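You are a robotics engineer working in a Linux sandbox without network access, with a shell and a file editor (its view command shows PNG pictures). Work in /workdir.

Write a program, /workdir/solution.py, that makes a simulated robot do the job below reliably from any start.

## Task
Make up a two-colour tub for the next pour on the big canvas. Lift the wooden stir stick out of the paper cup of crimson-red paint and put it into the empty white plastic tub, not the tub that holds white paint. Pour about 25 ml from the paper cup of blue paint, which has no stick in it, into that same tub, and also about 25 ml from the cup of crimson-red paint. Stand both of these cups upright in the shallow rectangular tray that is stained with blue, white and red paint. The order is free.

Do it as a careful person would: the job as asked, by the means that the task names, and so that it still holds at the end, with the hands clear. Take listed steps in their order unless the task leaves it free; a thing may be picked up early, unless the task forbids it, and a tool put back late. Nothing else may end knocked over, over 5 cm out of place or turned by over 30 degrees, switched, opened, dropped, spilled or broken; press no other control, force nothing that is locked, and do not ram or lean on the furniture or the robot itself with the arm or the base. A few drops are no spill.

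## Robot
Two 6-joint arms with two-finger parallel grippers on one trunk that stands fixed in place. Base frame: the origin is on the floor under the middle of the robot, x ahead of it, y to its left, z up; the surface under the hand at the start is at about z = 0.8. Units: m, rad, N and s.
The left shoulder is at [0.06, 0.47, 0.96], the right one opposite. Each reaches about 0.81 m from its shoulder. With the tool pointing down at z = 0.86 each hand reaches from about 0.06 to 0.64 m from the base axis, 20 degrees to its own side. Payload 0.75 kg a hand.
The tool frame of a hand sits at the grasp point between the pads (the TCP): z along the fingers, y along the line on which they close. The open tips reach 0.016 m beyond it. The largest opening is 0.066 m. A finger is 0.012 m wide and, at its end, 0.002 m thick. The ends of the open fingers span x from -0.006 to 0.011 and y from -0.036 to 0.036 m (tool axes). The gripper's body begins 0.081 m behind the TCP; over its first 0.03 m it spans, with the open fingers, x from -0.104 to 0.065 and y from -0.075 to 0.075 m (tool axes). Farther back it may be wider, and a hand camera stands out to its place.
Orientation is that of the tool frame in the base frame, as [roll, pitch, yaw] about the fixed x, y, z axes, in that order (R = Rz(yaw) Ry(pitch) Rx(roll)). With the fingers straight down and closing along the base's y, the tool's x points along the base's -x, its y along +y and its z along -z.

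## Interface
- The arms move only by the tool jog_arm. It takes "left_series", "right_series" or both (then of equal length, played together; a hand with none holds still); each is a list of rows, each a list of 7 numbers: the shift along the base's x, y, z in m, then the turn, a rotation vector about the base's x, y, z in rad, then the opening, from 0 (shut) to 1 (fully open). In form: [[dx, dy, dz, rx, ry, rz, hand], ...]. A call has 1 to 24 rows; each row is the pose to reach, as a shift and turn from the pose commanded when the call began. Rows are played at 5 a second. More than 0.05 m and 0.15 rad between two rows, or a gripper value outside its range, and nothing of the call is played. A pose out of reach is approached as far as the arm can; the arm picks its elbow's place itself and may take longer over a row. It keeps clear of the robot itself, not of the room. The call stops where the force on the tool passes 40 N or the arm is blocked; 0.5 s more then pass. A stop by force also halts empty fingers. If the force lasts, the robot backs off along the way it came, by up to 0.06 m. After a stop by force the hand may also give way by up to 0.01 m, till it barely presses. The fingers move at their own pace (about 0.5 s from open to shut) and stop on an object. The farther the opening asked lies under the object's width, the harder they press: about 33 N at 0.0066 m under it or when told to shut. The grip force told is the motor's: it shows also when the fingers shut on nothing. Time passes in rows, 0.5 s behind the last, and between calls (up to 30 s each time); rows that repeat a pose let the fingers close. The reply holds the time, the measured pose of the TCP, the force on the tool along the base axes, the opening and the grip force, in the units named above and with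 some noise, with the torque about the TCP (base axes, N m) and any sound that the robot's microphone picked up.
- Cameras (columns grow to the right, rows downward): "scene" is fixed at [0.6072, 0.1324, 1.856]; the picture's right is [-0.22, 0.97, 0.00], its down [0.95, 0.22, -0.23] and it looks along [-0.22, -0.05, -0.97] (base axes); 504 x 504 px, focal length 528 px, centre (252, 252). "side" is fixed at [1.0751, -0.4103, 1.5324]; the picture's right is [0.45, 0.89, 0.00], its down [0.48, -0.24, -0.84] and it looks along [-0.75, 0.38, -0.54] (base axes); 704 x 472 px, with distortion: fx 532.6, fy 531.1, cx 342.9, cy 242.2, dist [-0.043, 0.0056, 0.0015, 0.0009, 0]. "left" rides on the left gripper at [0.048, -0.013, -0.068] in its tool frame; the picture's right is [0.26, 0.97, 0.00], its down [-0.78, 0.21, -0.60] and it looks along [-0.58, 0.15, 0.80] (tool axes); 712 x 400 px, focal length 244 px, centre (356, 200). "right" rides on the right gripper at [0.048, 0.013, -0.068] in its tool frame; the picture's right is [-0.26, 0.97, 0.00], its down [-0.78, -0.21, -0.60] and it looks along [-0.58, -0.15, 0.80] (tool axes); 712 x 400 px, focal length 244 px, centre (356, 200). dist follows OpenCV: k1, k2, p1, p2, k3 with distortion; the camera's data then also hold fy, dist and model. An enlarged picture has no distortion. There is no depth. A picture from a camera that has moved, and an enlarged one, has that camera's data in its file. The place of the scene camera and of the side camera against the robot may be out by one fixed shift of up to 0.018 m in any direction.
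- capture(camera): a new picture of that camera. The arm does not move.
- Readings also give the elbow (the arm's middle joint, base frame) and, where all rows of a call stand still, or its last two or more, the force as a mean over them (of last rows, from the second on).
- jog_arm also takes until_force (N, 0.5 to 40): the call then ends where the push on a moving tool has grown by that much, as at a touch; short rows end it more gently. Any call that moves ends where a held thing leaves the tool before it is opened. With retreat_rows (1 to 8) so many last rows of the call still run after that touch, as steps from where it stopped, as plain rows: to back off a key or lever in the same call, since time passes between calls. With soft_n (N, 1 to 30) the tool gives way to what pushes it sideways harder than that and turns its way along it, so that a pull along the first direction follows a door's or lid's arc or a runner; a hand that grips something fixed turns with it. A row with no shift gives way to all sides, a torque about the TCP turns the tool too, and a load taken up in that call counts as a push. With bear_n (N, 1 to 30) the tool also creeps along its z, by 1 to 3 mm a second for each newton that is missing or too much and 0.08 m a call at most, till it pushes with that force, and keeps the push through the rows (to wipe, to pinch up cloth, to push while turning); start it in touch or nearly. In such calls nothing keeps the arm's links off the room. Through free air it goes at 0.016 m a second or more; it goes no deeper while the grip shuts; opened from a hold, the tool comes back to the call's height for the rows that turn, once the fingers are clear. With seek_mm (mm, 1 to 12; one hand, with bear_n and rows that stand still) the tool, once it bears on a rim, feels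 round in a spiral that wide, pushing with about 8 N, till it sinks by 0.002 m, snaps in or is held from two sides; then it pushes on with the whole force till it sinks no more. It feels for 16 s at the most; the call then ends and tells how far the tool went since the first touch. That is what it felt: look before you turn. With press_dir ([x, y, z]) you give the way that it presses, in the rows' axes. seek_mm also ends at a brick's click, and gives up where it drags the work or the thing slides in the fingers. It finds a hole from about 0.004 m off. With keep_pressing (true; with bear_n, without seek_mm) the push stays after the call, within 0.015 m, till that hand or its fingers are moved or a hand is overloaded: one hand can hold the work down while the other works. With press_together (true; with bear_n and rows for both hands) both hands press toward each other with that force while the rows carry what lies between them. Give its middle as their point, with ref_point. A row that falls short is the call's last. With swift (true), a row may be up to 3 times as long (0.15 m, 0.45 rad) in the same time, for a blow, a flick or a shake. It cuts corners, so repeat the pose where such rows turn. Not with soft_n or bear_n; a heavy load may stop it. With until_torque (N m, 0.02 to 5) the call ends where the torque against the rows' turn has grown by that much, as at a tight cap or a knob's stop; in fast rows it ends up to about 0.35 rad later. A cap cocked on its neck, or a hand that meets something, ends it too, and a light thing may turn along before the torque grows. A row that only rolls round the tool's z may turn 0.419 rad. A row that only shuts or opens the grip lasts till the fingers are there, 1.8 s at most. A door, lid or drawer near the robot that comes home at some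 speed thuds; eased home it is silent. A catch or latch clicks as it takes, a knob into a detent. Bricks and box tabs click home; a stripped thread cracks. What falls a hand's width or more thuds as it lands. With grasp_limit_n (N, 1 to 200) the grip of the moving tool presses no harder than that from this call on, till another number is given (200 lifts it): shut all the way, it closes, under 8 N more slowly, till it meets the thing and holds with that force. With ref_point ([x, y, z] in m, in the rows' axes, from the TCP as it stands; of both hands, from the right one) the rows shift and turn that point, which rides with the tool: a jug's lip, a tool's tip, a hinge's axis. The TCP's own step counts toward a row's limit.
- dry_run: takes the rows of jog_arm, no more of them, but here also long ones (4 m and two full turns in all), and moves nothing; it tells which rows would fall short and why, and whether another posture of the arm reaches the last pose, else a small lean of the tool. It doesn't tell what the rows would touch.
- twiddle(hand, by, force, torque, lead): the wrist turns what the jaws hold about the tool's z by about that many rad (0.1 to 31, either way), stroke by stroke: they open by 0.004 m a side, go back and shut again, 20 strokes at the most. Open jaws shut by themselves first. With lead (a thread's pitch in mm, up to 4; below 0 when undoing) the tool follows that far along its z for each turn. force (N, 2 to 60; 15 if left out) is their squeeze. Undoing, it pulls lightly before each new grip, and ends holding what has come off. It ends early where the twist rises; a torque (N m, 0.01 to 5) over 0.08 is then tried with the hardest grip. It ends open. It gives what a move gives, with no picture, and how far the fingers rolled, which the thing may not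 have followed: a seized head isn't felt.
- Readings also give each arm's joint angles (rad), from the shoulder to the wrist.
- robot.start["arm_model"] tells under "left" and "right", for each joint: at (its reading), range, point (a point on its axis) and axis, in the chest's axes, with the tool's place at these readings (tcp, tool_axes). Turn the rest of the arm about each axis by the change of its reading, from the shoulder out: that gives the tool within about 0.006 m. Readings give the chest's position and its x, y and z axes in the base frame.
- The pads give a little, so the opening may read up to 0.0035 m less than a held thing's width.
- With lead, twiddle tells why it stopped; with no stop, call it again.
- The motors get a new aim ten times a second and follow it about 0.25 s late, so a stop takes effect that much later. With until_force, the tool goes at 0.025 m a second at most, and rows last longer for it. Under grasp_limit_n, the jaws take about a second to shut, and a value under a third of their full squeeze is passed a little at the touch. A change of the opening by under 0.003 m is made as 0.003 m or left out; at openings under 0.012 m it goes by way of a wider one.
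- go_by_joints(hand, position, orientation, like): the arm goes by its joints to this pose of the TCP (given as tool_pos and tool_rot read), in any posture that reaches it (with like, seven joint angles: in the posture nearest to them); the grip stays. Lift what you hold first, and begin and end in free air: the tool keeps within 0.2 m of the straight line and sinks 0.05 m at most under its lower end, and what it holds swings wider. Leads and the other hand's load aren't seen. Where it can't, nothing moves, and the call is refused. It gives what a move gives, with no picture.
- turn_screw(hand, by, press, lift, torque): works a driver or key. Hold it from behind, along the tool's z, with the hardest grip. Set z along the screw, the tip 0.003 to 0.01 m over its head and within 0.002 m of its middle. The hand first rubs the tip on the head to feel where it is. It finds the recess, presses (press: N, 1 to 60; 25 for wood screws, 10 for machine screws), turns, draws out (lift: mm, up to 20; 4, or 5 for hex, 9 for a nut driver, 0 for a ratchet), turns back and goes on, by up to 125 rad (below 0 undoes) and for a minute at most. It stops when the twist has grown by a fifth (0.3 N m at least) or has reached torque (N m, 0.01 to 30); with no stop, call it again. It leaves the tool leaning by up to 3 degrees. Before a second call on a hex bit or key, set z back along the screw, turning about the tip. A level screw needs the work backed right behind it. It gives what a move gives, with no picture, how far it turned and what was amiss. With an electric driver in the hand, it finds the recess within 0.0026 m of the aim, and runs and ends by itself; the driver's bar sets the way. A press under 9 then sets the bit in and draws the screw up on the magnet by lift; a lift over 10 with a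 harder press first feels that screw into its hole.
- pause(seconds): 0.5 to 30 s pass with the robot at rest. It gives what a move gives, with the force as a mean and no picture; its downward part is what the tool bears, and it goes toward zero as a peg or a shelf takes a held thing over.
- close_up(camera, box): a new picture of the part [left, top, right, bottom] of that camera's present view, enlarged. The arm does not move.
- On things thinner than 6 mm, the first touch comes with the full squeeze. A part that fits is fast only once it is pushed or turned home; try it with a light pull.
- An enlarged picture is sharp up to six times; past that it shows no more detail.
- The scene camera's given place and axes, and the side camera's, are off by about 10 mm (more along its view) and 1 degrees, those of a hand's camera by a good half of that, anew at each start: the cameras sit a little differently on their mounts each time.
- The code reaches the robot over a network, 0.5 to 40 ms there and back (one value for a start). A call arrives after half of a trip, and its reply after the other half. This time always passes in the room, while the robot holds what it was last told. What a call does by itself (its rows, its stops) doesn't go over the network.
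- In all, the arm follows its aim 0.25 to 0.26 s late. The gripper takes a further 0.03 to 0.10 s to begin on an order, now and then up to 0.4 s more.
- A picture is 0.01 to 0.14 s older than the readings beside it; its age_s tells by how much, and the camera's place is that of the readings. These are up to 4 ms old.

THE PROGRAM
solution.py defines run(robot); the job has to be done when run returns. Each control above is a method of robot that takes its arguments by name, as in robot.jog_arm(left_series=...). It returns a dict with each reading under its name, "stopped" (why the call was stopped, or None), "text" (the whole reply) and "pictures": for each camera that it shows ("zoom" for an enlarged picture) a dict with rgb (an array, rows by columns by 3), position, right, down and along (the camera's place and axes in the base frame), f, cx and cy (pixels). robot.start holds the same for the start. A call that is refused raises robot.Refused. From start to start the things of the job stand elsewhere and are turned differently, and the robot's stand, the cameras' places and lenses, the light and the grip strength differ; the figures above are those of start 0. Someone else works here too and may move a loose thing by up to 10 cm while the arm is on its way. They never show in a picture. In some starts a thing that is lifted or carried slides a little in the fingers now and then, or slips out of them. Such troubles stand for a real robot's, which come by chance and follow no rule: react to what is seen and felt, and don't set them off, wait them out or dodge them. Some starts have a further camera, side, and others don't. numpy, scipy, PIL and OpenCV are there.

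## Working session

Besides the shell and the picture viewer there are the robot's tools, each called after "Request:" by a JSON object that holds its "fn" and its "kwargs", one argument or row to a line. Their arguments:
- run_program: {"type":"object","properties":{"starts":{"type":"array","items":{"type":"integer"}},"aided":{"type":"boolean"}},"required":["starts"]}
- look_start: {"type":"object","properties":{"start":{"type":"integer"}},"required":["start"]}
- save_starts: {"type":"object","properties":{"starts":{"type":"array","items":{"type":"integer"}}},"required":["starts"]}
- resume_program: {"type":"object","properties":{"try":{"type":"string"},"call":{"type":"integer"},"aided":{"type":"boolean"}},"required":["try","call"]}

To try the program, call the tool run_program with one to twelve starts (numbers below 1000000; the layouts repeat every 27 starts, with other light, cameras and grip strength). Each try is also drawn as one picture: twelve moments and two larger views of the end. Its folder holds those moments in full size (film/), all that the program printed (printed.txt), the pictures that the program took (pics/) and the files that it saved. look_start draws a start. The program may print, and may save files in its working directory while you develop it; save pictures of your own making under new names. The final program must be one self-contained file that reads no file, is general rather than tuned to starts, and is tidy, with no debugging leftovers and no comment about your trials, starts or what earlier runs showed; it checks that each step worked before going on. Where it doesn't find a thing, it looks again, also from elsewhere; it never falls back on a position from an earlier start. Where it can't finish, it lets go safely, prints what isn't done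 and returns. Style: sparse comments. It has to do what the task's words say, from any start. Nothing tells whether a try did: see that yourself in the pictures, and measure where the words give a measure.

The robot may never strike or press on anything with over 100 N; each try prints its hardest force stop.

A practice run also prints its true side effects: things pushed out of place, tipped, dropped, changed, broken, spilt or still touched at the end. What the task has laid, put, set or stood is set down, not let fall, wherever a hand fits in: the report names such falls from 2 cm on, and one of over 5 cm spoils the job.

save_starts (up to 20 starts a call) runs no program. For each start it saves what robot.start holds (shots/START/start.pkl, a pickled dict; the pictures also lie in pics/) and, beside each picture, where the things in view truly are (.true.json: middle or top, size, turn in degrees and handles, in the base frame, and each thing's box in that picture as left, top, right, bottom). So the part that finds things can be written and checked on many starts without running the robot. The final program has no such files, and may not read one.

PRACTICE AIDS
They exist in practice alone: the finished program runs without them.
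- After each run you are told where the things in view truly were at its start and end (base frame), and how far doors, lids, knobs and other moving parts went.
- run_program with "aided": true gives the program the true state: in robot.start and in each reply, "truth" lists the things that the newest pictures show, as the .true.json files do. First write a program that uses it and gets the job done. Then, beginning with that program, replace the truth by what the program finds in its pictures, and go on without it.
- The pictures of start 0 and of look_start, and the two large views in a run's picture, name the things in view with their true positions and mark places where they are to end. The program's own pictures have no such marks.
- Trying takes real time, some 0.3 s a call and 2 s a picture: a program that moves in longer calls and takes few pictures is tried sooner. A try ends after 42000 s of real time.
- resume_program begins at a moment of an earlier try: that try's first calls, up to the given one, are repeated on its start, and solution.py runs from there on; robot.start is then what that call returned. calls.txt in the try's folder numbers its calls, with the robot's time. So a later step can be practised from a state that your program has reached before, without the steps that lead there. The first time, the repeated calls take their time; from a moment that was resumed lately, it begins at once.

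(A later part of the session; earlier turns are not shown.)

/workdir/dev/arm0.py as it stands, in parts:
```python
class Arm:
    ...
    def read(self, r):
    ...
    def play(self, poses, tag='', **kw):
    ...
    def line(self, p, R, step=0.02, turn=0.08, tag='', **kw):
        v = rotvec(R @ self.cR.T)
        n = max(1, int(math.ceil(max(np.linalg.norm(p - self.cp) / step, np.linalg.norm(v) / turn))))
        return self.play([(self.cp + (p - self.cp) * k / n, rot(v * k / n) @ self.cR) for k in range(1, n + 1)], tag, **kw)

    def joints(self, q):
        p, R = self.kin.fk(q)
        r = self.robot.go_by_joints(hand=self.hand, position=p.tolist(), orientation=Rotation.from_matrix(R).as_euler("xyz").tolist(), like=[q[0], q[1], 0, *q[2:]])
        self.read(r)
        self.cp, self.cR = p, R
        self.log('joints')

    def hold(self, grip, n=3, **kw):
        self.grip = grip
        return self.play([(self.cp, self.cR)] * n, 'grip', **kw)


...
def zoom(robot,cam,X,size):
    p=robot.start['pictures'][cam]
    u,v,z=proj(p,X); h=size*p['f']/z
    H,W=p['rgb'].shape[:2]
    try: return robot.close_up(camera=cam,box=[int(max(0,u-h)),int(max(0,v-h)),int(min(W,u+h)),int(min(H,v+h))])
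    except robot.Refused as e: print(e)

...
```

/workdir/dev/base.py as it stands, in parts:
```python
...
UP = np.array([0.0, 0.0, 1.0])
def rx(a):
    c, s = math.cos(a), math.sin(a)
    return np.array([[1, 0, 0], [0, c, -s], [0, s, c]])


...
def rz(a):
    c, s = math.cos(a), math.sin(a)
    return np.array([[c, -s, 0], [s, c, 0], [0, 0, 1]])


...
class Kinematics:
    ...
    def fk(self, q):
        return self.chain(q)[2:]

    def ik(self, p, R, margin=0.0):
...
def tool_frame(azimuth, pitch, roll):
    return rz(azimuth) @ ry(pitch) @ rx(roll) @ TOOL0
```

View /workdir/m1.png

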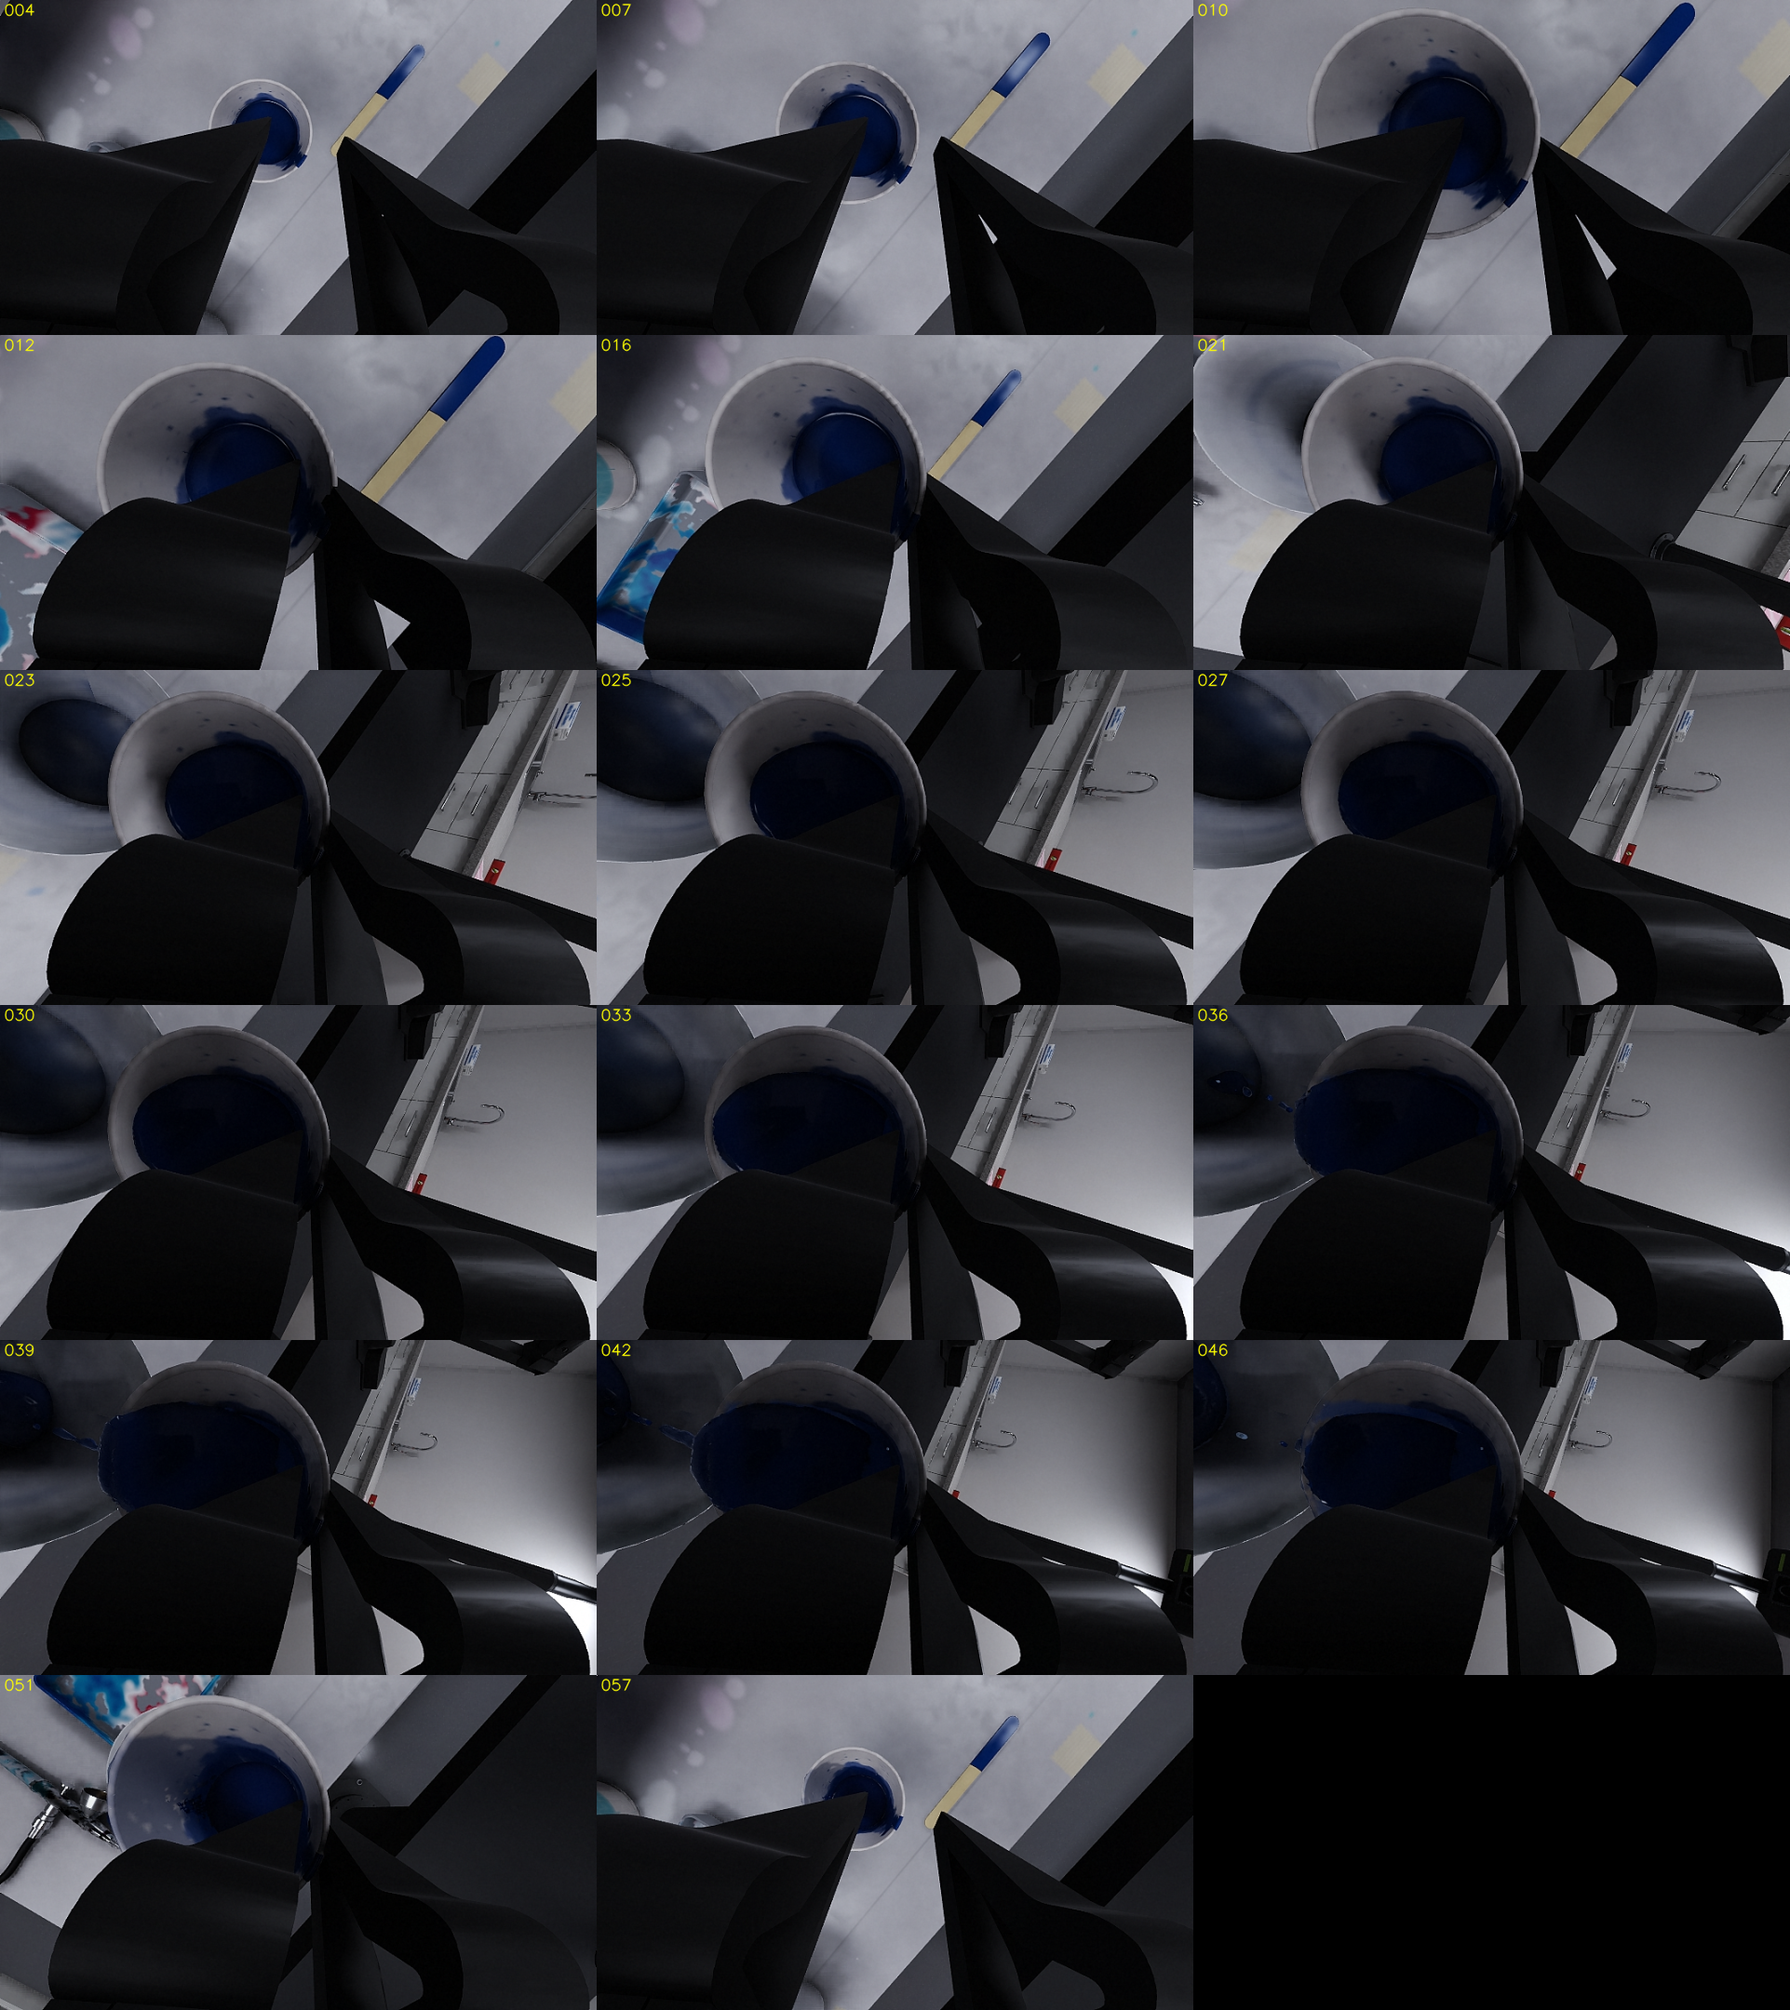

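View /workdir/m2.png

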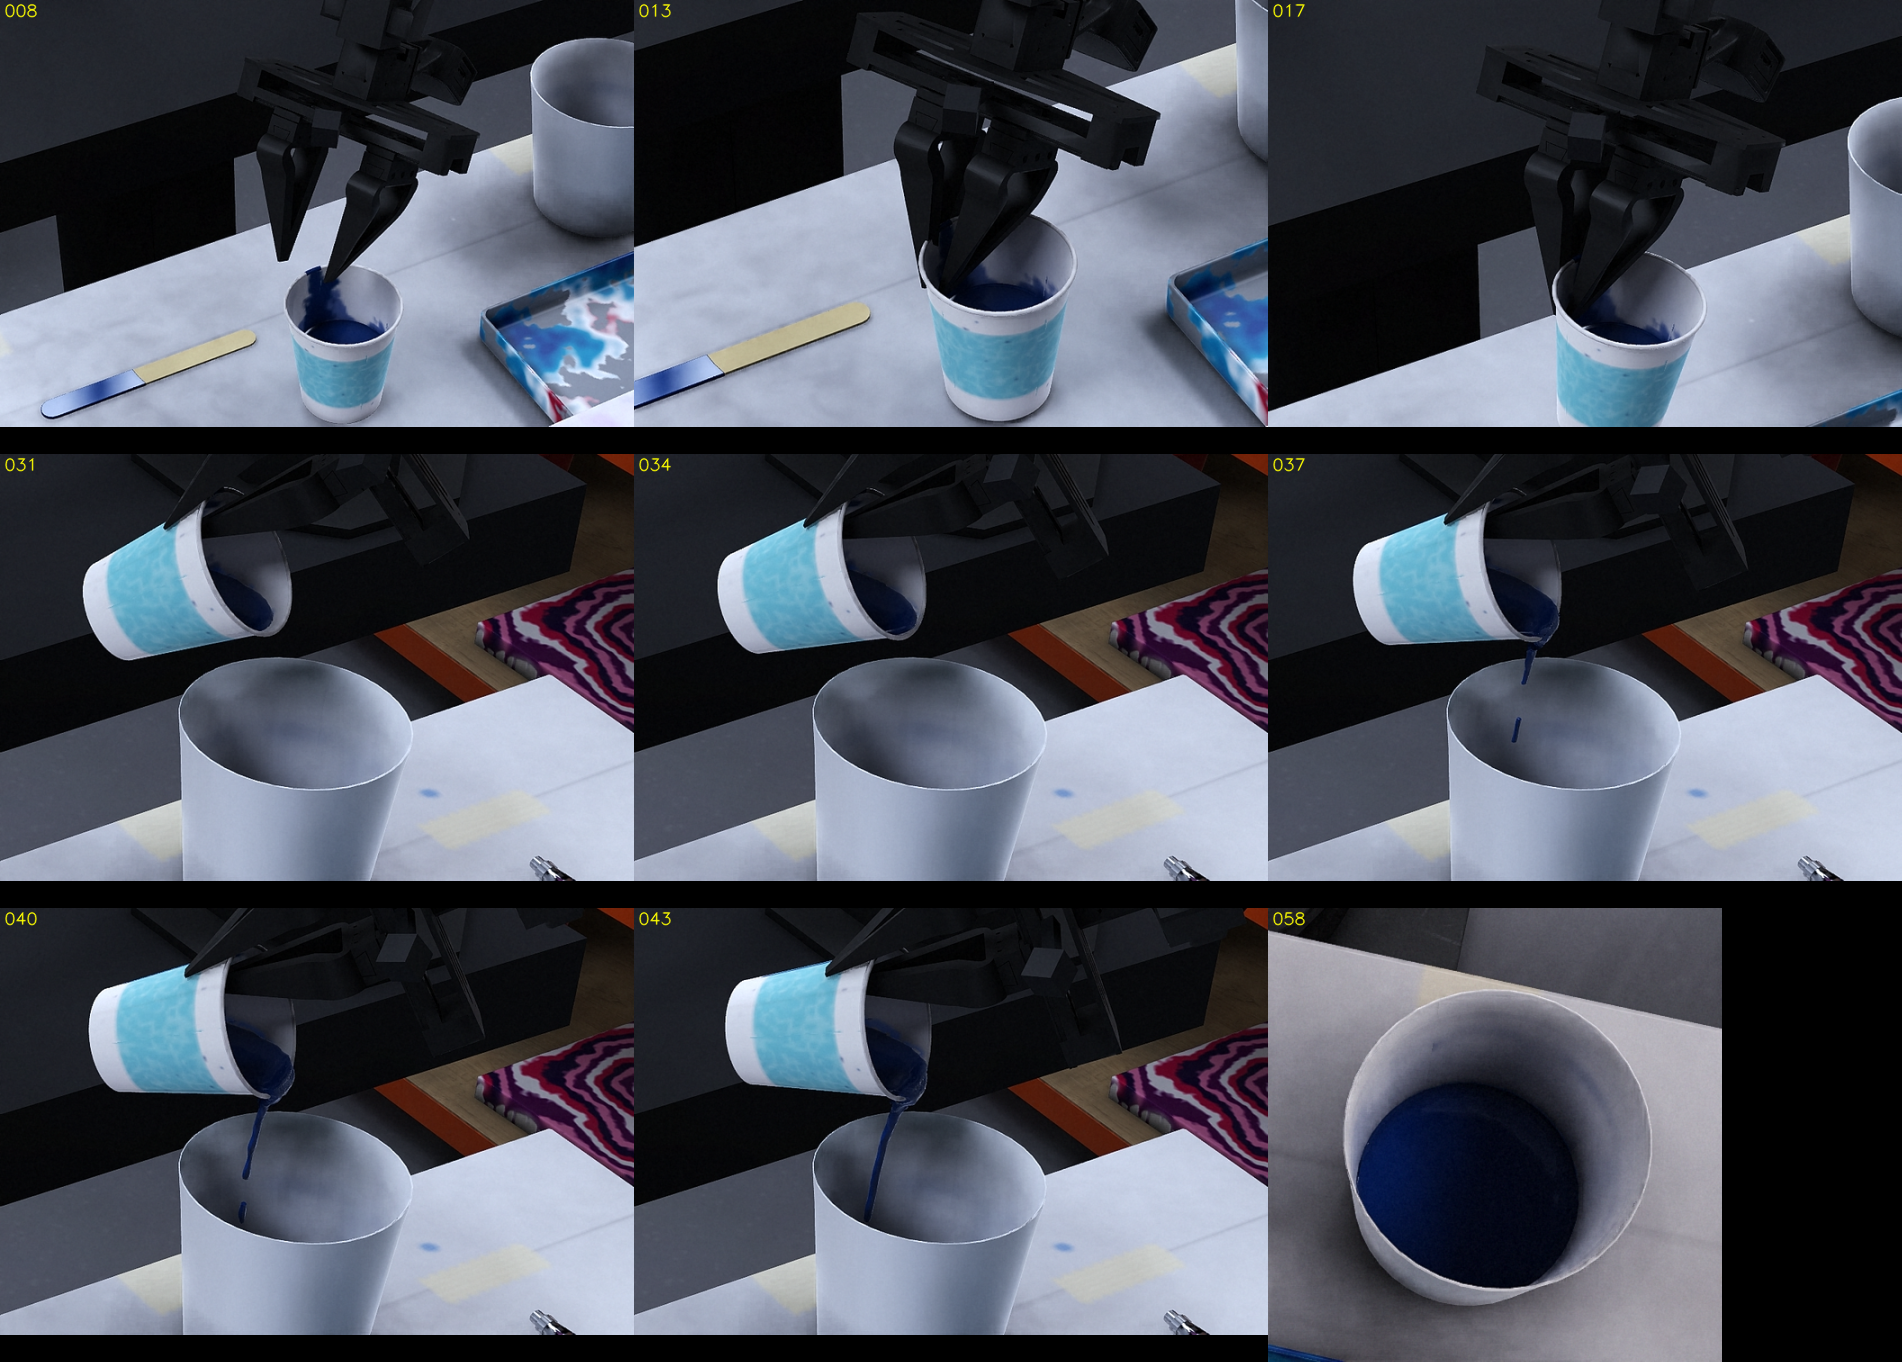

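```bash
cd /workdir; cat > dev/e2.py <<'E'
import pickle
def run(robot):
    np.set_printoptions(suppress=True,linewidth=200)
    rng=np.random.default_rng(int(robot.start['pictures']['scene']['position'][0]*1e4)%1000)
    D=[]
    for hand in ['left','right']:
        A=Arm(robot,hand); A.log=lambda t:None
        s=1 if hand=='left' else -1
        for (r,z,pitch,tilt) in [(0.68,1.03,55,0),(0.58,1.02,70,0),(0.42,1.05,60,-50),(0.5,1.05,85,0)]:
            az=-0.5*s
            p=A.kin.shoulder+r*rz(az)[:,0]; p[2]=z
            R=rz(az-0.4*s)@rx(np.radians(tilt*s))@tool_frame(0,np.radians(pitch),math.pi)
            q0=A.kin.ik(p,R)[0]
            A.joints(q0); qc=q0.copy()
            D.append((hand,'j',qc.copy(),A.q.copy(),A.force.copy(),A.r['stopped']))
            sg=rng.choice([-1,1],6)
            for k in range(16):
                if k%4==0: sg=-sg
                d=sg*np.array([0.02,0.03,0.03,0.03,0.03,0.03])
                qn=qc+d
                n=int(rng.choice([2,5]))
                ok=A.play([A.kin.fk(qc+d*i/n) for i in range(1,n+1)])
                qc=qn if ok else A.q.copy()
                D.append((hand,n,qc.copy(),A.q.copy(),A.force.copy(),A.r['stopped']))
            A.read(robot.pause(seconds=2))
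            D.append((hand,'p',qc.copy(),A.q.copy(),A.force.copy(),A.r['stopped']))
        A.joints(np.array([0,-0.3,1.5,0,1.9,0]))
    pickle.dump(D,open('fric.pkl','wb'))
E
cat dev/base.py dev/arm0.py dev/e2.py > solution.py
```

```text
(no output)
```

Request:
{"fn": "run_program", "kwargs": {
  "starts": [0,2,7],
  "aided": true
}}

```text
start 0: the program crashed; ended at 0 s after 0 calls; force stops 0; side effects: none; picture: runs/005_start0/film.png
truly, at the start (base frame, m): magenta stir stick middle [0.675, 0.238, 0.867], turned 148.0 degrees; used mixing tub middle [0.38, 0.211, 0.854], turned -11.0 degrees; blue paint cup middle [0.462, -0.049, 0.839], turned -48.0 degrees; drip tray middle [0.52, 0.15, 0.811], turned 90.0 degrees; magenta paint cup middle [0.693, 0.227, 0.839], turned 90.0 degrees; white stir stick middle [0.427, -0.441, 0.861], turned 109.0 degrees; white paint tub middle [0.43, -0.45, 0.854], turned 90.0 degrees; airbrush trigger middle [0.512, 0.315, 0.811], slid to -0.0 (shut 0.0, open 0.003); airbrush middle [0.522, 0.342, 0.808], turned 179.0 degrees
truly, at the end (base frame, m): magenta stir stick middle [0.675, 0.238, 0.867], turned 148.0 degrees; used mixing tub middle [0.38, 0.211, 0.854], turned -11.0 degrees; blue paint cup middle [0.462, -0.049, 0.839], turned -48.0 degrees; drip tray middle [0.52, 0.15, 0.811], turned 90.0 degrees; magenta paint cup middle [0.693, 0.227, 0.839], turned 90.0 degrees; white stir stick middle [0.427, -0.441, 0.861], turned 109.0 degrees; white paint tub middle [0.43, -0.45, 0.854], turned 90.0 degrees; airbrush trigger middle [0.512, 0.315, 0.811], slid to -0.0 (shut 0.0, open 0.003); airbrush middle [0.522, 0.342, 0.808], turned 179.0 degrees
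truly, parts that move: airbrush trigger slides from 0 (shut) to 3 (open) mm: -0 at the start, -0 to -0 on the way, -0 at the end
Traceback (most recent call last):
  File "solution.py", line 173, in run
    q0=A.kin.ik(p,R)[0]
       ~~~~~~~~~~~~~^^^
IndexError: list index out of range

start 2: the program crashed; ended at 0 s after 0 calls; force stops 0; side effects: none; picture: runs/005_start2/film.png
truly, at the start (base frame, m): magenta stir stick middle [0.675, 0.238, 0.867], turned 148.0 degrees; used mixing tub middle [0.377, 0.092, 0.854], turned 80.0 degrees; blue paint cup middle [0.484, -0.109, 0.839], turned -4.0 degrees; drip tray middle [0.52, 0.15, 0.811], turned 90.0 degrees; magenta paint cup middle [0.693, 0.227, 0.839], turned 90.0 degrees; white stir stick middle [0.427, -0.441, 0.861], turned 109.0 degrees; white paint tub middle [0.43, -0.45, 0.854], turned 90.0 degrees
truly, at the end (base frame, m): magenta stir stick middle [0.675, 0.238, 0.867], turned 148.0 degrees; used mixing tub middle [0.377, 0.092, 0.854], turned 80.0 degrees; blue paint cup middle [0.484, -0.109, 0.839], turned -4.0 degrees; drip tray middle [0.52, 0.15, 0.811], turned 90.0 degrees; magenta paint cup middle [0.693, 0.227, 0.839], turned 90.0 degrees; white stir stick middle [0.427, -0.441, 0.861], turned 109.0 degrees; white paint tub middle [0.43, -0.45, 0.854], turned 90.0 degrees
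Traceback (most recent call last):
  File "solution.py", line 173, in run
    q0=A.kin.ik(p,R)[0]
       ~~~~~~~~~~~~~^^^
IndexError: list index out of range

start 7: the program crashed; ended at 0 s after 0 calls; force stops 0; side effects: none; picture: runs/005_start7/film.png
truly, at the start (base frame, m): magenta stir stick middle [0.675, 0.238, 0.867], turned 148.0 degrees; used mixing tub middle [0.341, 0.171, 0.854], turned 162.0 degrees; blue paint cup middle [0.377, -0.016, 0.839], turned -176.0 degrees; drip tray middle [0.52, 0.15, 0.811], turned 90.0 degrees; magenta paint cup middle [0.693, 0.227, 0.839], turned 90.0 degrees; white stir stick middle [0.427, -0.441, 0.861], turned 109.0 degrees; white paint tub middle [0.43, -0.45, 0.854], turned 90.0 degrees; airbrush trigger middle [0.512, 0.315, 0.811], slid to -0.0 (shut 0.0, open 0.003); airbrush middle [0.522, 0.342, 0.808], turned 179.0 degrees; upturned paper cup middle [0.654, 0.122, 0.839], turned -50.0 degrees
truly, at the end (base frame, m): magenta stir stick middle [0.675, 0.238, 0.867], turned 148.0 degrees; used mixing tub middle [0.341, 0.171, 0.854], turned 162.0 degrees; blue paint cup middle [0.377, -0.016, 0.839], turned -176.0 degrees; drip tray middle [0.52, 0.15, 0.811], turned 90.0 degrees; magenta paint cup middle [0.693, 0.227, 0.839], turned 90.0 degrees; white stir stick middle [0.427, -0.441, 0.861], turned 109.0 degrees; white paint tub middle [0.43, -0.45, 0.854], turned 90.0 degrees; airbrush trigger middle [0.512, 0.315, 0.811], slid to -0.0 (shut 0.0, open 0.003); airbrush middle [0.522, 0.342, 0.808], turned 179.0 degrees; upturned paper cup middle [0.654, 0.122, 0.839], turned -50.0 degrees
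truly, parts that move: airbrush trigger slides from 0 (shut) to 3 (open) mm: -0 at the start, -0 to -0 on the way, -0 at the end
Traceback (most recent call last):
  File "solution.py", line 173, in run
    q0=A.kin.ik(p,R)[0]
       ~~~~~~~~~~~~~^^^
IndexError: list index out of range
```

```bash
cd /workdir; sed -i 's/(0.68,1.03,55,0),(0.58,1.02,70,0)/(0.64,1.04,48,0),(0.56,1.03,62,0)/; s/(0.5,1.05,85,0)/(0.45,1.05,85,0)/' dev/e2.py; cat > dev/t1.py <<'E'
from base import *
import pickle
st=pickle.load(open('../shots/0/start.pkl','rb'))
for hand in ['left','right']:
    K=Kinematics(st,hand); s=1 if hand=='left' else -1
    for (r,z,pitch,tilt) in [(0.64,1.04,48,0),(0.56,1.03,62,0),(0.42,1.05,60,-50),(0.45,1.05,85,0)]:
        az=-0.5*s
        p=K.shoulder+r*rz(az)[:,0]; p[2]=z
        R=rz(az-0.4*s)@rx(np.radians(tilt*s))@tool_frame(0,np.radians(pitch),math.pi)
        print(np.round(K.ik(p,R),2)[:1])
E
(cd dev; python3 t1.py); cat dev/base.py dev/arm0.py dev/e2.py > solution.py
```

```text
[[0.4  0.61 0.91 0.39 0.99 2.53]]
[[0.42 0.41 1.17 0.24 1.13 2.61]]
[[0.1  0.22 1.62 0.96 1.55 2.44]]
[[0.48 0.26 1.26 0.04 1.54 2.73]]
[[0.4  0.61 0.91 0.39 0.99 2.53]]
[[0.42 0.41 1.17 0.24 1.13 2.61]]
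[[0.1  0.22 1.62 0.96 1.55 2.44]]
[[0.48 0.26 1.27 0.04 1.54 2.73]]
```

Request:
{"fn": "run_program", "kwargs": {
  "starts": [0,2],
  "aided": true
}}

```text
start 0: the program ran to its end; ended at 197 s after 146 calls; force stops 0; side effects: none; picture: runs/006_start0/film.png
truly, at the start (base frame, m): magenta stir stick middle [0.675, 0.238, 0.867], turned 148.0 degrees; used mixing tub middle [0.38, 0.211, 0.854], turned -11.0 degrees; blue paint cup middle [0.462, -0.049, 0.839], turned -48.0 degrees; drip tray middle [0.52, 0.15, 0.811], turned 90.0 degrees; magenta paint cup middle [0.693, 0.227, 0.839], turned 90.0 degrees; white stir stick middle [0.427, -0.441, 0.861], turned 109.0 degrees; white paint tub middle [0.43, -0.45, 0.854], turned 90.0 degrees; airbrush trigger middle [0.512, 0.315, 0.811], slid to -0.0 (shut 0.0, open 0.003); airbrush middle [0.522, 0.342, 0.808], turned 179.0 degrees
truly, at the end (base frame, m): magenta stir stick middle [0.675, 0.238, 0.867], turned 148.0 degrees; used mixing tub middle [0.38, 0.211, 0.854], turned -11.0 degrees; blue paint cup middle [0.462, -0.049, 0.839], turned -48.0 degrees; drip tray middle [0.52, 0.15, 0.811], turned 90.0 degrees; magenta paint cup middle [0.693, 0.227, 0.839], turned 90.0 degrees; white stir stick middle [0.427, -0.441, 0.861], turned 109.0 degrees; white paint tub middle [0.43, -0.45, 0.854], turned 90.0 degrees; airbrush middle [0.522, 0.342, 0.808], turned 179.0 degrees; airbrush trigger middle [0.512, 0.315, 0.811], slid to -0.0 (shut 0.0, open 0.003)
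truly, parts that move: airbrush trigger slides from 0 (shut) to 3 (open) mm: -0 at the start, -0 to -0 on the way, -0 at the end

start 2: the program ran to its end; ended at 199 s after 146 calls; force stops 0; side effects: none; picture: runs/006_start2/film.png
truly, at the start (base frame, m): magenta stir stick middle [0.675, 0.238, 0.867], turned 148.0 degrees; used mixing tub middle [0.377, 0.092, 0.854], turned 80.0 degrees; blue paint cup middle [0.484, -0.109, 0.839], turned -4.0 degrees; drip tray middle [0.52, 0.15, 0.811], turned 90.0 degrees; magenta paint cup middle [0.693, 0.227, 0.839], turned 90.0 degrees; white stir stick middle [0.427, -0.441, 0.861], turned 109.0 degrees; white paint tub middle [0.43, -0.45, 0.854], turned 90.0 degrees
truly, at the end (base frame, m): magenta stir stick middle [0.675, 0.238, 0.867], turned 148.0 degrees; used mixing tub middle [0.377, 0.092, 0.854], turned 80.0 degrees; blue paint cup middle [0.484, -0.109, 0.839], turned -4.0 degrees; drip tray middle [0.52, 0.15, 0.811], turned 90.0 degrees; magenta paint cup middle [0.693, 0.227, 0.839], turned 90.0 degrees; white stir stick middle [0.427, -0.441, 0.861], turned 109.0 degrees; white paint tub middle [0.43, -0.45, 0.854], turned 90.0 degrees; airbrush middle [0.522, 0.342, 0.808], turned 179.0 degrees; airbrush trigger middle [0.512, 0.315, 0.811], slid to -0.0 (shut 0.0, open 0.003)
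truly, parts that move: airbrush trigger slides from 0 (shut) to 3 (open) mm: -0 at the start, -0 to -0 on the way, -0 at the end
```

```bash
cd /workdir; ls runs/006_start0; python3 -c "
import pickle,numpy as np
np.set_printoptions(suppress=True,linewidth=200)
D=pickle.load(open('runs/006_start0/fric.pkl','rb'))
for i,(h,n,qc,q,F,s) in enumerate(D[:36]+D[36:54:2]):
    print(h[0],n,np.round(q*1000).astype(int),np.round((q-qc)*1000).astype(int),np.linalg.norm(F).round(),s or '')
"
```

```text
calls.txt
film
film.png
fric.pkl
pics
printed.txt
solution.py
l j [ 403  611  930  387  997 2524] [ 3  4 19 -6  5 -8] 27.0 
l 2 [ 384  609  890  414 1023 2560] [ 4 32  9 -9  1 -2] 6.0 
l 2 [ 365  602  860  440 1049 2592] [  5  55   9 -13  -3   0] 9.0 
l 2 [ 342  571  831  478 1084 2615] [ 2 54 10 -5  2 -7] 9.0 
l 5 [ 323  538  805  506 1114 2651] [ 3 51 14 -7  2 -1] 10.0 
l 5 [ 339  538  822  480 1089 2628] [-1 21  1 -3  7  6] 15.0 
l 2 [ 358  555  843  454 1063 2601] [-2  8 -8  1 11  9] 9.0 
l 2 [ 380  572  901  422 1012 2566] [  0  -5  20  -1 -10   4] 7.0 
l 5 [ 396  606  922  400  993 2531] [-4 -1 11  7  1 -1] 9.0 
l 5 [ 382  606  892  421 1025 2559] [ 2 29 11 -2  3 -3] 19.0 
l 2 [ 365  602  860  442 1054 2592] [  5  55   9 -11   2   0] 8.0 
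l 5 [ 342  569  831  476 1087 2621] [ 2 52 10 -7  5 -1] 12.0 
l 2 [ 321  534  812  510 1108 2644] [ 1 47 21 -3 -4 -8] 8.0 
l 2 [ 337  536  831  485 1082 2618] [-3 19 10  2  0 -4] 19.0 
l 5 [ 356  546  859  457 1054 2594] [-4 -1  8  4  2  2] 8.0 
l 5 [ 377  583  880  424 1030 2564] [-3  6 -1  1  8  2] 7.0 
l 5 [ 398  611  916  394  991 2536] [-2  4  5  1 -1  4] 5.0 
l p [ 400  611  918  393  990 2536] [ 0  4  7  0 -2  4] 6.0 
l j [ 421  459 1171  244 1119 2604] [-2 45 -1  3 -7 -4] 25.0 
l 2 [ 442  459 1197  211 1152 2630] [-1 15 -5  0 -4 -8] 9.0 
l 5 [ 459  475 1234  180 1180 2665] [-4  1  2 -1 -6 -3] 6.0 
l 2 [ 480  508 1267  152 1213 2697] [-3  4  5  1 -3 -1] 11.0 
l 5 [ 497  539 1290  124 1243 2721] [-6  5 -2  3 -3 -7] 6.0 
l 5 [ 487  539 1279  143 1218 2702] [ 4 35 17 -8  2  4] 7.0 
l 5 [ 466  522 1246  175 1189 2670] [ 3 48 14 -6  3  2] 8.0 
l 5 [ 447  496 1210  208 1164 2639] [ 4 52  8 -3  8  1] 9.0 
l 5 [ 426  459 1189  239 1127 2608] [ 3 45 17 -2  1  0] 8.0 
l 2 [ 442  459 1203  213 1154 2632] [-1 15  1  2 -2 -6] 12.0 
l 5 [ 459  475 1239  182 1178 2663] [-4  1  7  1 -8 -5] 4.0 
l 5 [ 482  506 1260  148 1213 2700] [-1  2 -2 -3 -3  2] 6.0 
l 2 [ 503  538 1292  126 1237 2724] [ 0  4  0  5 -9 -4] 6.0 
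l 2 [ 487  538 1283  147 1216 2698] [ 4 34 21 -4  0  0] 9.0 
l 5 [ 468  520 1244  175 1190 2670] [ 5 46 12 -6  4  2] 9.0 
l 5 [ 445  490 1216  211 1162 2635] [ 2 46 14  0  6 -3] 7.0 
l 2 [ 426  464 1180  239 1136 2611] [ 3 50  8 -2 10  3] 7.0 
l p [ 426  461 1178  241 1133 2609] [ 3 47  6  0  7  1] 11.0 
l j [ 103  260 1613  946 1545 2442] [  4  42  -6 -17  -3   4] 19.0 
l 2 [ 134  197 1674  901 1497 2496] [-5 39 -5 -2  9 -2] 18.0 
l 2 [ 175  138 1733  840 1438 2555] [-4 40 -6 -3 10 -3] 18.0 
l 5 [ 141  157 1695  894 1480 2498] [ 2 -1 16 -9 -8  0] 16.0 
l 2 [ 103  216 1635  949 1541 2438] [  4  -2  16 -14  -7   0] 17.0 
l 2 [ 134  194 1679  904 1494 2492] [-5 36  0  1  6 -6] 19.0 
l 2 [ 173  140 1735  843 1435 2548] [ -6  42  -4   0   7 -10] 18.0 
l 2 [ 143  159 1693  892 1482 2501] [  4   1  14 -11  -6   3] 17.0 
l 2 [ 103  218 1635  955 1543 2436] [ 4  0 16 -8 -5 -2] 16.0 
```

```bash
cd /workdir; cat > dev/e3.py <<'E'
import pickle
def run(robot):
    np.set_printoptions(suppress=True,linewidth=200)
    T={t['name']:t for t in robot.start['truth']}
    A=Arm(robot,'left'); A.log=lambda t:None
    A.joints(np.array([-0.2,-0.3,1.5,0,1.9,0]))
    tray=np.array(T['drip tray']['centre'])
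    D={'T':T,'scene':zoom(robot,'scene',tray,0.13)['pictures']['zoom'],'views':[]}
    def shot(tag):
        r=robot.capture(camera='left'); A.read(r)
        D['views'].append((tag,A.p,A.R,A.q,A.width,r['pictures']['left']))
    az0=math.atan2(tray[1]-0.47,tray[0]-0.06)
    for k,(d,pitch,roll,tilt) in enumerate([(-0.35,50,math.pi,0),(-0.8,70,math.pi,0),(-0.4,55,math.pi,-50),(0.4,50,math.pi,0),(0,58,1.57,0)]):
        R=rz(az0+d)@rx(np.radians(tilt))@tool_frame(0,np.radians(pitch),roll)
        p=tray-rz(az0+d)[:,0]*0.07; p[2]=1.04
        q=[x for x in A.kin.ik(p,R) if x[4]>0][0]
        A.joints(q); shot(f'{k} high')
        if tilt==0:
            A.line(p-UP*0.07,R); shot(f'{k} down')
        if k==0:
            A.line(p-UP*0.07+rz(az0)[:,1]*0.05,R); shot(f'{k} left')
            A.line(p-UP*0.07,R); shot(f'{k} back')
            A.line(p-UP*0.07+rz(az0)[:,0]*0.04,R); shot(f'{k} out')
            A.line(p-UP*0.07,R); shot(f'{k} in')
            A.hold(0.5); shot('half'); A.hold(0.0); shot('shut'); A.hold(1.0)
        if k in(0,3,4):
            D[f'side{k}']=(zoom(robot,'side',A.p-A.R[:,2]*0.09,0.14)['pictures']['zoom'],A.p,A.R)
        A.line(p+UP*0.01,R); shot(f'{k} up')
    pickle.dump(D,open('cal.pkl','wb'))
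E
cat > dev/t1.py <<'E'
from base import *
import pickle
st=pickle.load(open('../shots/0/start.pkl','rb'))
K=Kinematics(st,'left');tray=np.array([0.52,0.15,0.81])
az0=math.atan2(tray[1]-0.47,tray[0]-0.06)
for k,(d,pitch,roll,tilt) in enumerate([(-0.35,50,math.pi,0),(-0.8,70,math.pi,0),(-0.4,55,math.pi,-50),(0.4,50,math.pi,0),(0,58,1.57,0)]):
        R=rz(az0+d)@rx(np.radians(tilt))@tool_frame(0,np.radians(pitch),roll)
        p=tray-rz(az0+d)[:,0]*0.07; p[2]=1.04
        print(np.round([x for x in K.ik(p,R) if x[4]>0],2))
E
(cd dev; python3 t1.py); cat dev/base.py dev/arm0.py dev/e3.py > solution.py
```

```text
[[0.43 0.09 1.68 0.47 0.8  2.38]]
[[0.4  0.41 1.1  0.3  1.44 2.12]]
[[0.2  0.45 1.32 1.02 1.52 2.49]]
[[ 0.81  0.11  1.66 -0.51  0.84 -2.3 ]]
[[ 0.61  0.1   1.62  0.    0.87 -1.57]]
```

Request:
{"fn": "run_program", "kwargs": {
  "starts": [0,4],
  "aided": true
}}

```text
start 0: the program crashed; ended at 4 s after 4 calls; force stops 0; side effects: none; picture: runs/007_start0/film.png
truly, at the start (base frame, m): magenta stir stick middle [0.675, 0.238, 0.867], turned 148.0 degrees; used mixing tub middle [0.38, 0.211, 0.854], turned -11.0 degrees; blue paint cup middle [0.462, -0.049, 0.839], turned -48.0 degrees; drip tray middle [0.52, 0.15, 0.811], turned 90.0 degrees; magenta paint cup middle [0.693, 0.227, 0.839], turned 90.0 degrees; white stir stick middle [0.427, -0.441, 0.861], turned 109.0 degrees; white paint tub middle [0.43, -0.45, 0.854], turned 90.0 degrees; airbrush trigger middle [0.512, 0.315, 0.811], slid to -0.0 (shut 0.0, open 0.003); airbrush middle [0.522, 0.342, 0.808], turned 179.0 degrees
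truly, at the end (base frame, m): magenta stir stick middle [0.675, 0.238, 0.867], turned 148.0 degrees; used mixing tub middle [0.38, 0.211, 0.854], turned -11.0 degrees; blue paint cup middle [0.462, -0.049, 0.839], turned -48.0 degrees; drip tray middle [0.52, 0.15, 0.811], turned 90.0 degrees; magenta paint cup middle [0.693, 0.227, 0.839], turned 90.0 degrees; airbrush trigger middle [0.512, 0.315, 0.811], slid to -0.0 (shut 0.0, open 0.003); airbrush middle [0.522, 0.342, 0.808], turned 179.0 degrees; upturned paper cup middle [0.654, 0.122, 0.839], turned -50.0 degrees; white stir stick middle [0.427, -0.441, 0.861], turned 109.0 degrees; white paint tub middle [0.43, -0.45, 0.854], turned 90.0 degrees; violet stir stick middle [0.884, 0.268, 0.867], turned 167.0 degrees; blue stir stick middle [0.39, -0.15, 0.801], turned 90.0 degrees
truly, parts that move: airbrush trigger slides from 0 (shut) to 3 (open) mm: -0 at the start, -0 to -0 on the way, -0 at the end
Traceback (most recent call last):
  File "solution.py", line 177, in run
    A.joints(q); shot(f'{k} high')
                 ~~~~^^^^^^^^^^^^^
  File "solution.py", line 170, in shot
    r=robot.capture(camera='left'); A.read(r)
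                                    ~~~~~~^^^
  File "solution.py", line 106, in read
    self.p = np.array(r[h + "_tool_pos"])
                      ~^^^^^^^^^^^^^^^^^
KeyError: 'left_tool_pos'

start 4: the program crashed; ended at 4 s after 4 calls; force stops 0; side effects: none; picture: runs/007_start4/film.png
truly, at the start (base frame, m): magenta stir stick middle [0.675, 0.238, 0.867], turned 148.0 degrees; used mixing tub middle [0.357, 0.206, 0.854], turned -105.0 degrees; blue paint cup middle [0.516, -0.118, 0.839], turned 43.0 degrees; drip tray middle [0.52, 0.15, 0.811], turned 90.0 degrees; magenta paint cup middle [0.693, 0.227, 0.839], turned 90.0 degrees; blue stir stick middle [0.39, -0.15, 0.801], turned 90.0 degrees; airbrush trigger middle [0.512, 0.315, 0.811], slid to -0.0 (shut 0.0, open 0.003); airbrush middle [0.522, 0.342, 0.808], turned 179.0 degrees; upturned paper cup middle [0.654, 0.122, 0.839], turned -50.0 degrees
truly, at the end (base frame, m): magenta stir stick middle [0.675, 0.238, 0.867], turned 148.0 degrees; used mixing tub middle [0.357, 0.206, 0.854], turned -105.0 degrees; blue paint cup middle [0.516, -0.118, 0.839], turned 43.0 degrees; drip tray middle [0.52, 0.15, 0.811], turned 90.0 degrees; magenta paint cup middle [0.693, 0.227, 0.839], turned 90.0 degrees; airbrush trigger middle [0.512, 0.315, 0.811], slid to -0.0 (shut 0.0, open 0.003); airbrush middle [0.522, 0.342, 0.808], turned 179.0 degrees; upturned paper cup middle [0.654, 0.122, 0.839], turned -50.0 degrees; blue stir stick middle [0.39, -0.15, 0.801], turned 90.0 degrees; violet stir stick middle [0.884, 0.268, 0.867], turned 167.0 degrees
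truly, parts that move: airbrush trigger slides from 0 (shut) to 3 (open) mm: -0 at the start, -0 to -0 on the way, -0 at the end
Traceback (most recent call last):
  File "solution.py", line 177, in run
    A.joints(q); shot(f'{k} high')
                 ~~~~^^^^^^^^^^^^^
  File "solution.py", line 170, in shot
    r=robot.capture(camera='left'); A.read(r)
                                    ~~~~~~^^^
  File "solution.py", line 106, in read
    self.p = np.array(r[h + "_tool_pos"])
                      ~^^^^^^^^^^^^^^^^^
KeyError: 'left_tool_pos'
```

```bash
cd /workdir; sed -i "s/r=robot.capture(camera='left'); A.read(r)/r=robot.capture(camera='left')/" dev/e3.py; cat dev/base.py dev/arm0.py dev/e3.py > solution.py
```

```text
(no output)
```

Request:
{"fn": "run_program", "kwargs": {
  "starts": [0,4],
  "aided": true
}}

```text
start 0: the program ran to its end; ended at 34 s after 46 calls; force stops 0; side effects: none; picture: runs/008_start0/film.png
truly, at the start (base frame, m): magenta stir stick middle [0.675, 0.238, 0.867], turned 148.0 degrees; used mixing tub middle [0.38, 0.211, 0.854], turned -11.0 degrees; blue paint cup middle [0.462, -0.049, 0.839], turned -48.0 degrees; drip tray middle [0.52, 0.15, 0.811], turned 90.0 degrees; magenta paint cup middle [0.693, 0.227, 0.839], turned 90.0 degrees; white stir stick middle [0.427, -0.441, 0.861], turned 109.0 degrees; white paint tub middle [0.43, -0.45, 0.854], turned 90.0 degrees; airbrush trigger middle [0.512, 0.315, 0.811], slid to -0.0 (shut 0.0, open 0.003); airbrush middle [0.522, 0.342, 0.808], turned 179.0 degrees
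truly, at the end (base frame, m): magenta stir stick middle [0.675, 0.238, 0.867], turned 148.0 degrees; used mixing tub middle [0.38, 0.211, 0.854], turned -11.0 degrees; blue paint cup middle [0.462, -0.049, 0.839], turned -48.0 degrees; drip tray middle [0.52, 0.15, 0.811], turned 90.0 degrees; magenta paint cup middle [0.693, 0.227, 0.839], turned 90.0 degrees; airbrush trigger middle [0.512, 0.315, 0.811], slid to -0.0 (shut 0.0, open 0.003); airbrush middle [0.522, 0.342, 0.808], turned 179.0 degrees; upturned paper cup middle [0.654, 0.122, 0.839], turned -50.0 degrees; white stir stick middle [0.427, -0.441, 0.861], turned 109.0 degrees; white paint tub middle [0.43, -0.45, 0.854], turned 90.0 degrees; blue stir stick middle [0.39, -0.15, 0.801], turned 90.0 degrees
truly, parts that move: airbrush trigger slides from 0 (shut) to 3 (open) mm: -0 at the start, -0 to -0 on the way, -0 at the end

start 4: the program ran to its end; ended at 35 s after 46 calls; force stops 0; side effects: none; picture: runs/008_start4/film.png
truly, at the start (base frame, m): magenta stir stick middle [0.675, 0.238, 0.867], turned 148.0 degrees; used mixing tub middle [0.357, 0.206, 0.854], turned -105.0 degrees; blue paint cup middle [0.516, -0.118, 0.839], turned 43.0 degrees; drip tray middle [0.52, 0.15, 0.811], turned 90.0 degrees; magenta paint cup middle [0.693, 0.227, 0.839], turned 90.0 degrees; blue stir stick middle [0.39, -0.15, 0.801], turned 90.0 degrees; airbrush trigger middle [0.512, 0.315, 0.811], slid to -0.0 (shut 0.0, open 0.003); airbrush middle [0.522, 0.342, 0.808], turned 179.0 degrees; upturned paper cup middle [0.654, 0.122, 0.839], turned -50.0 degrees
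truly, at the end (base frame, m): magenta stir stick middle [0.675, 0.238, 0.867], turned 148.0 degrees; used mixing tub middle [0.357, 0.206, 0.854], turned -105.0 degrees; blue paint cup middle [0.516, -0.118, 0.839], turned 43.0 degrees; drip tray middle [0.52, 0.15, 0.811], turned 90.0 degrees; magenta paint cup middle [0.693, 0.227, 0.839], turned 90.0 degrees; airbrush trigger middle [0.512, 0.315, 0.811], slid to -0.0 (shut 0.0, open 0.003); airbrush middle [0.522, 0.342, 0.808], turned 179.0 degrees; upturned paper cup middle [0.654, 0.122, 0.839], turned -50.0 degrees; blue stir stick middle [0.39, -0.15, 0.801], turned 90.0 degrees
truly, parts that move: airbrush trigger slides from 0 (shut) to 3 (open) mm: -0 at the start, -0 to -0 on the way, -0 at the end
```

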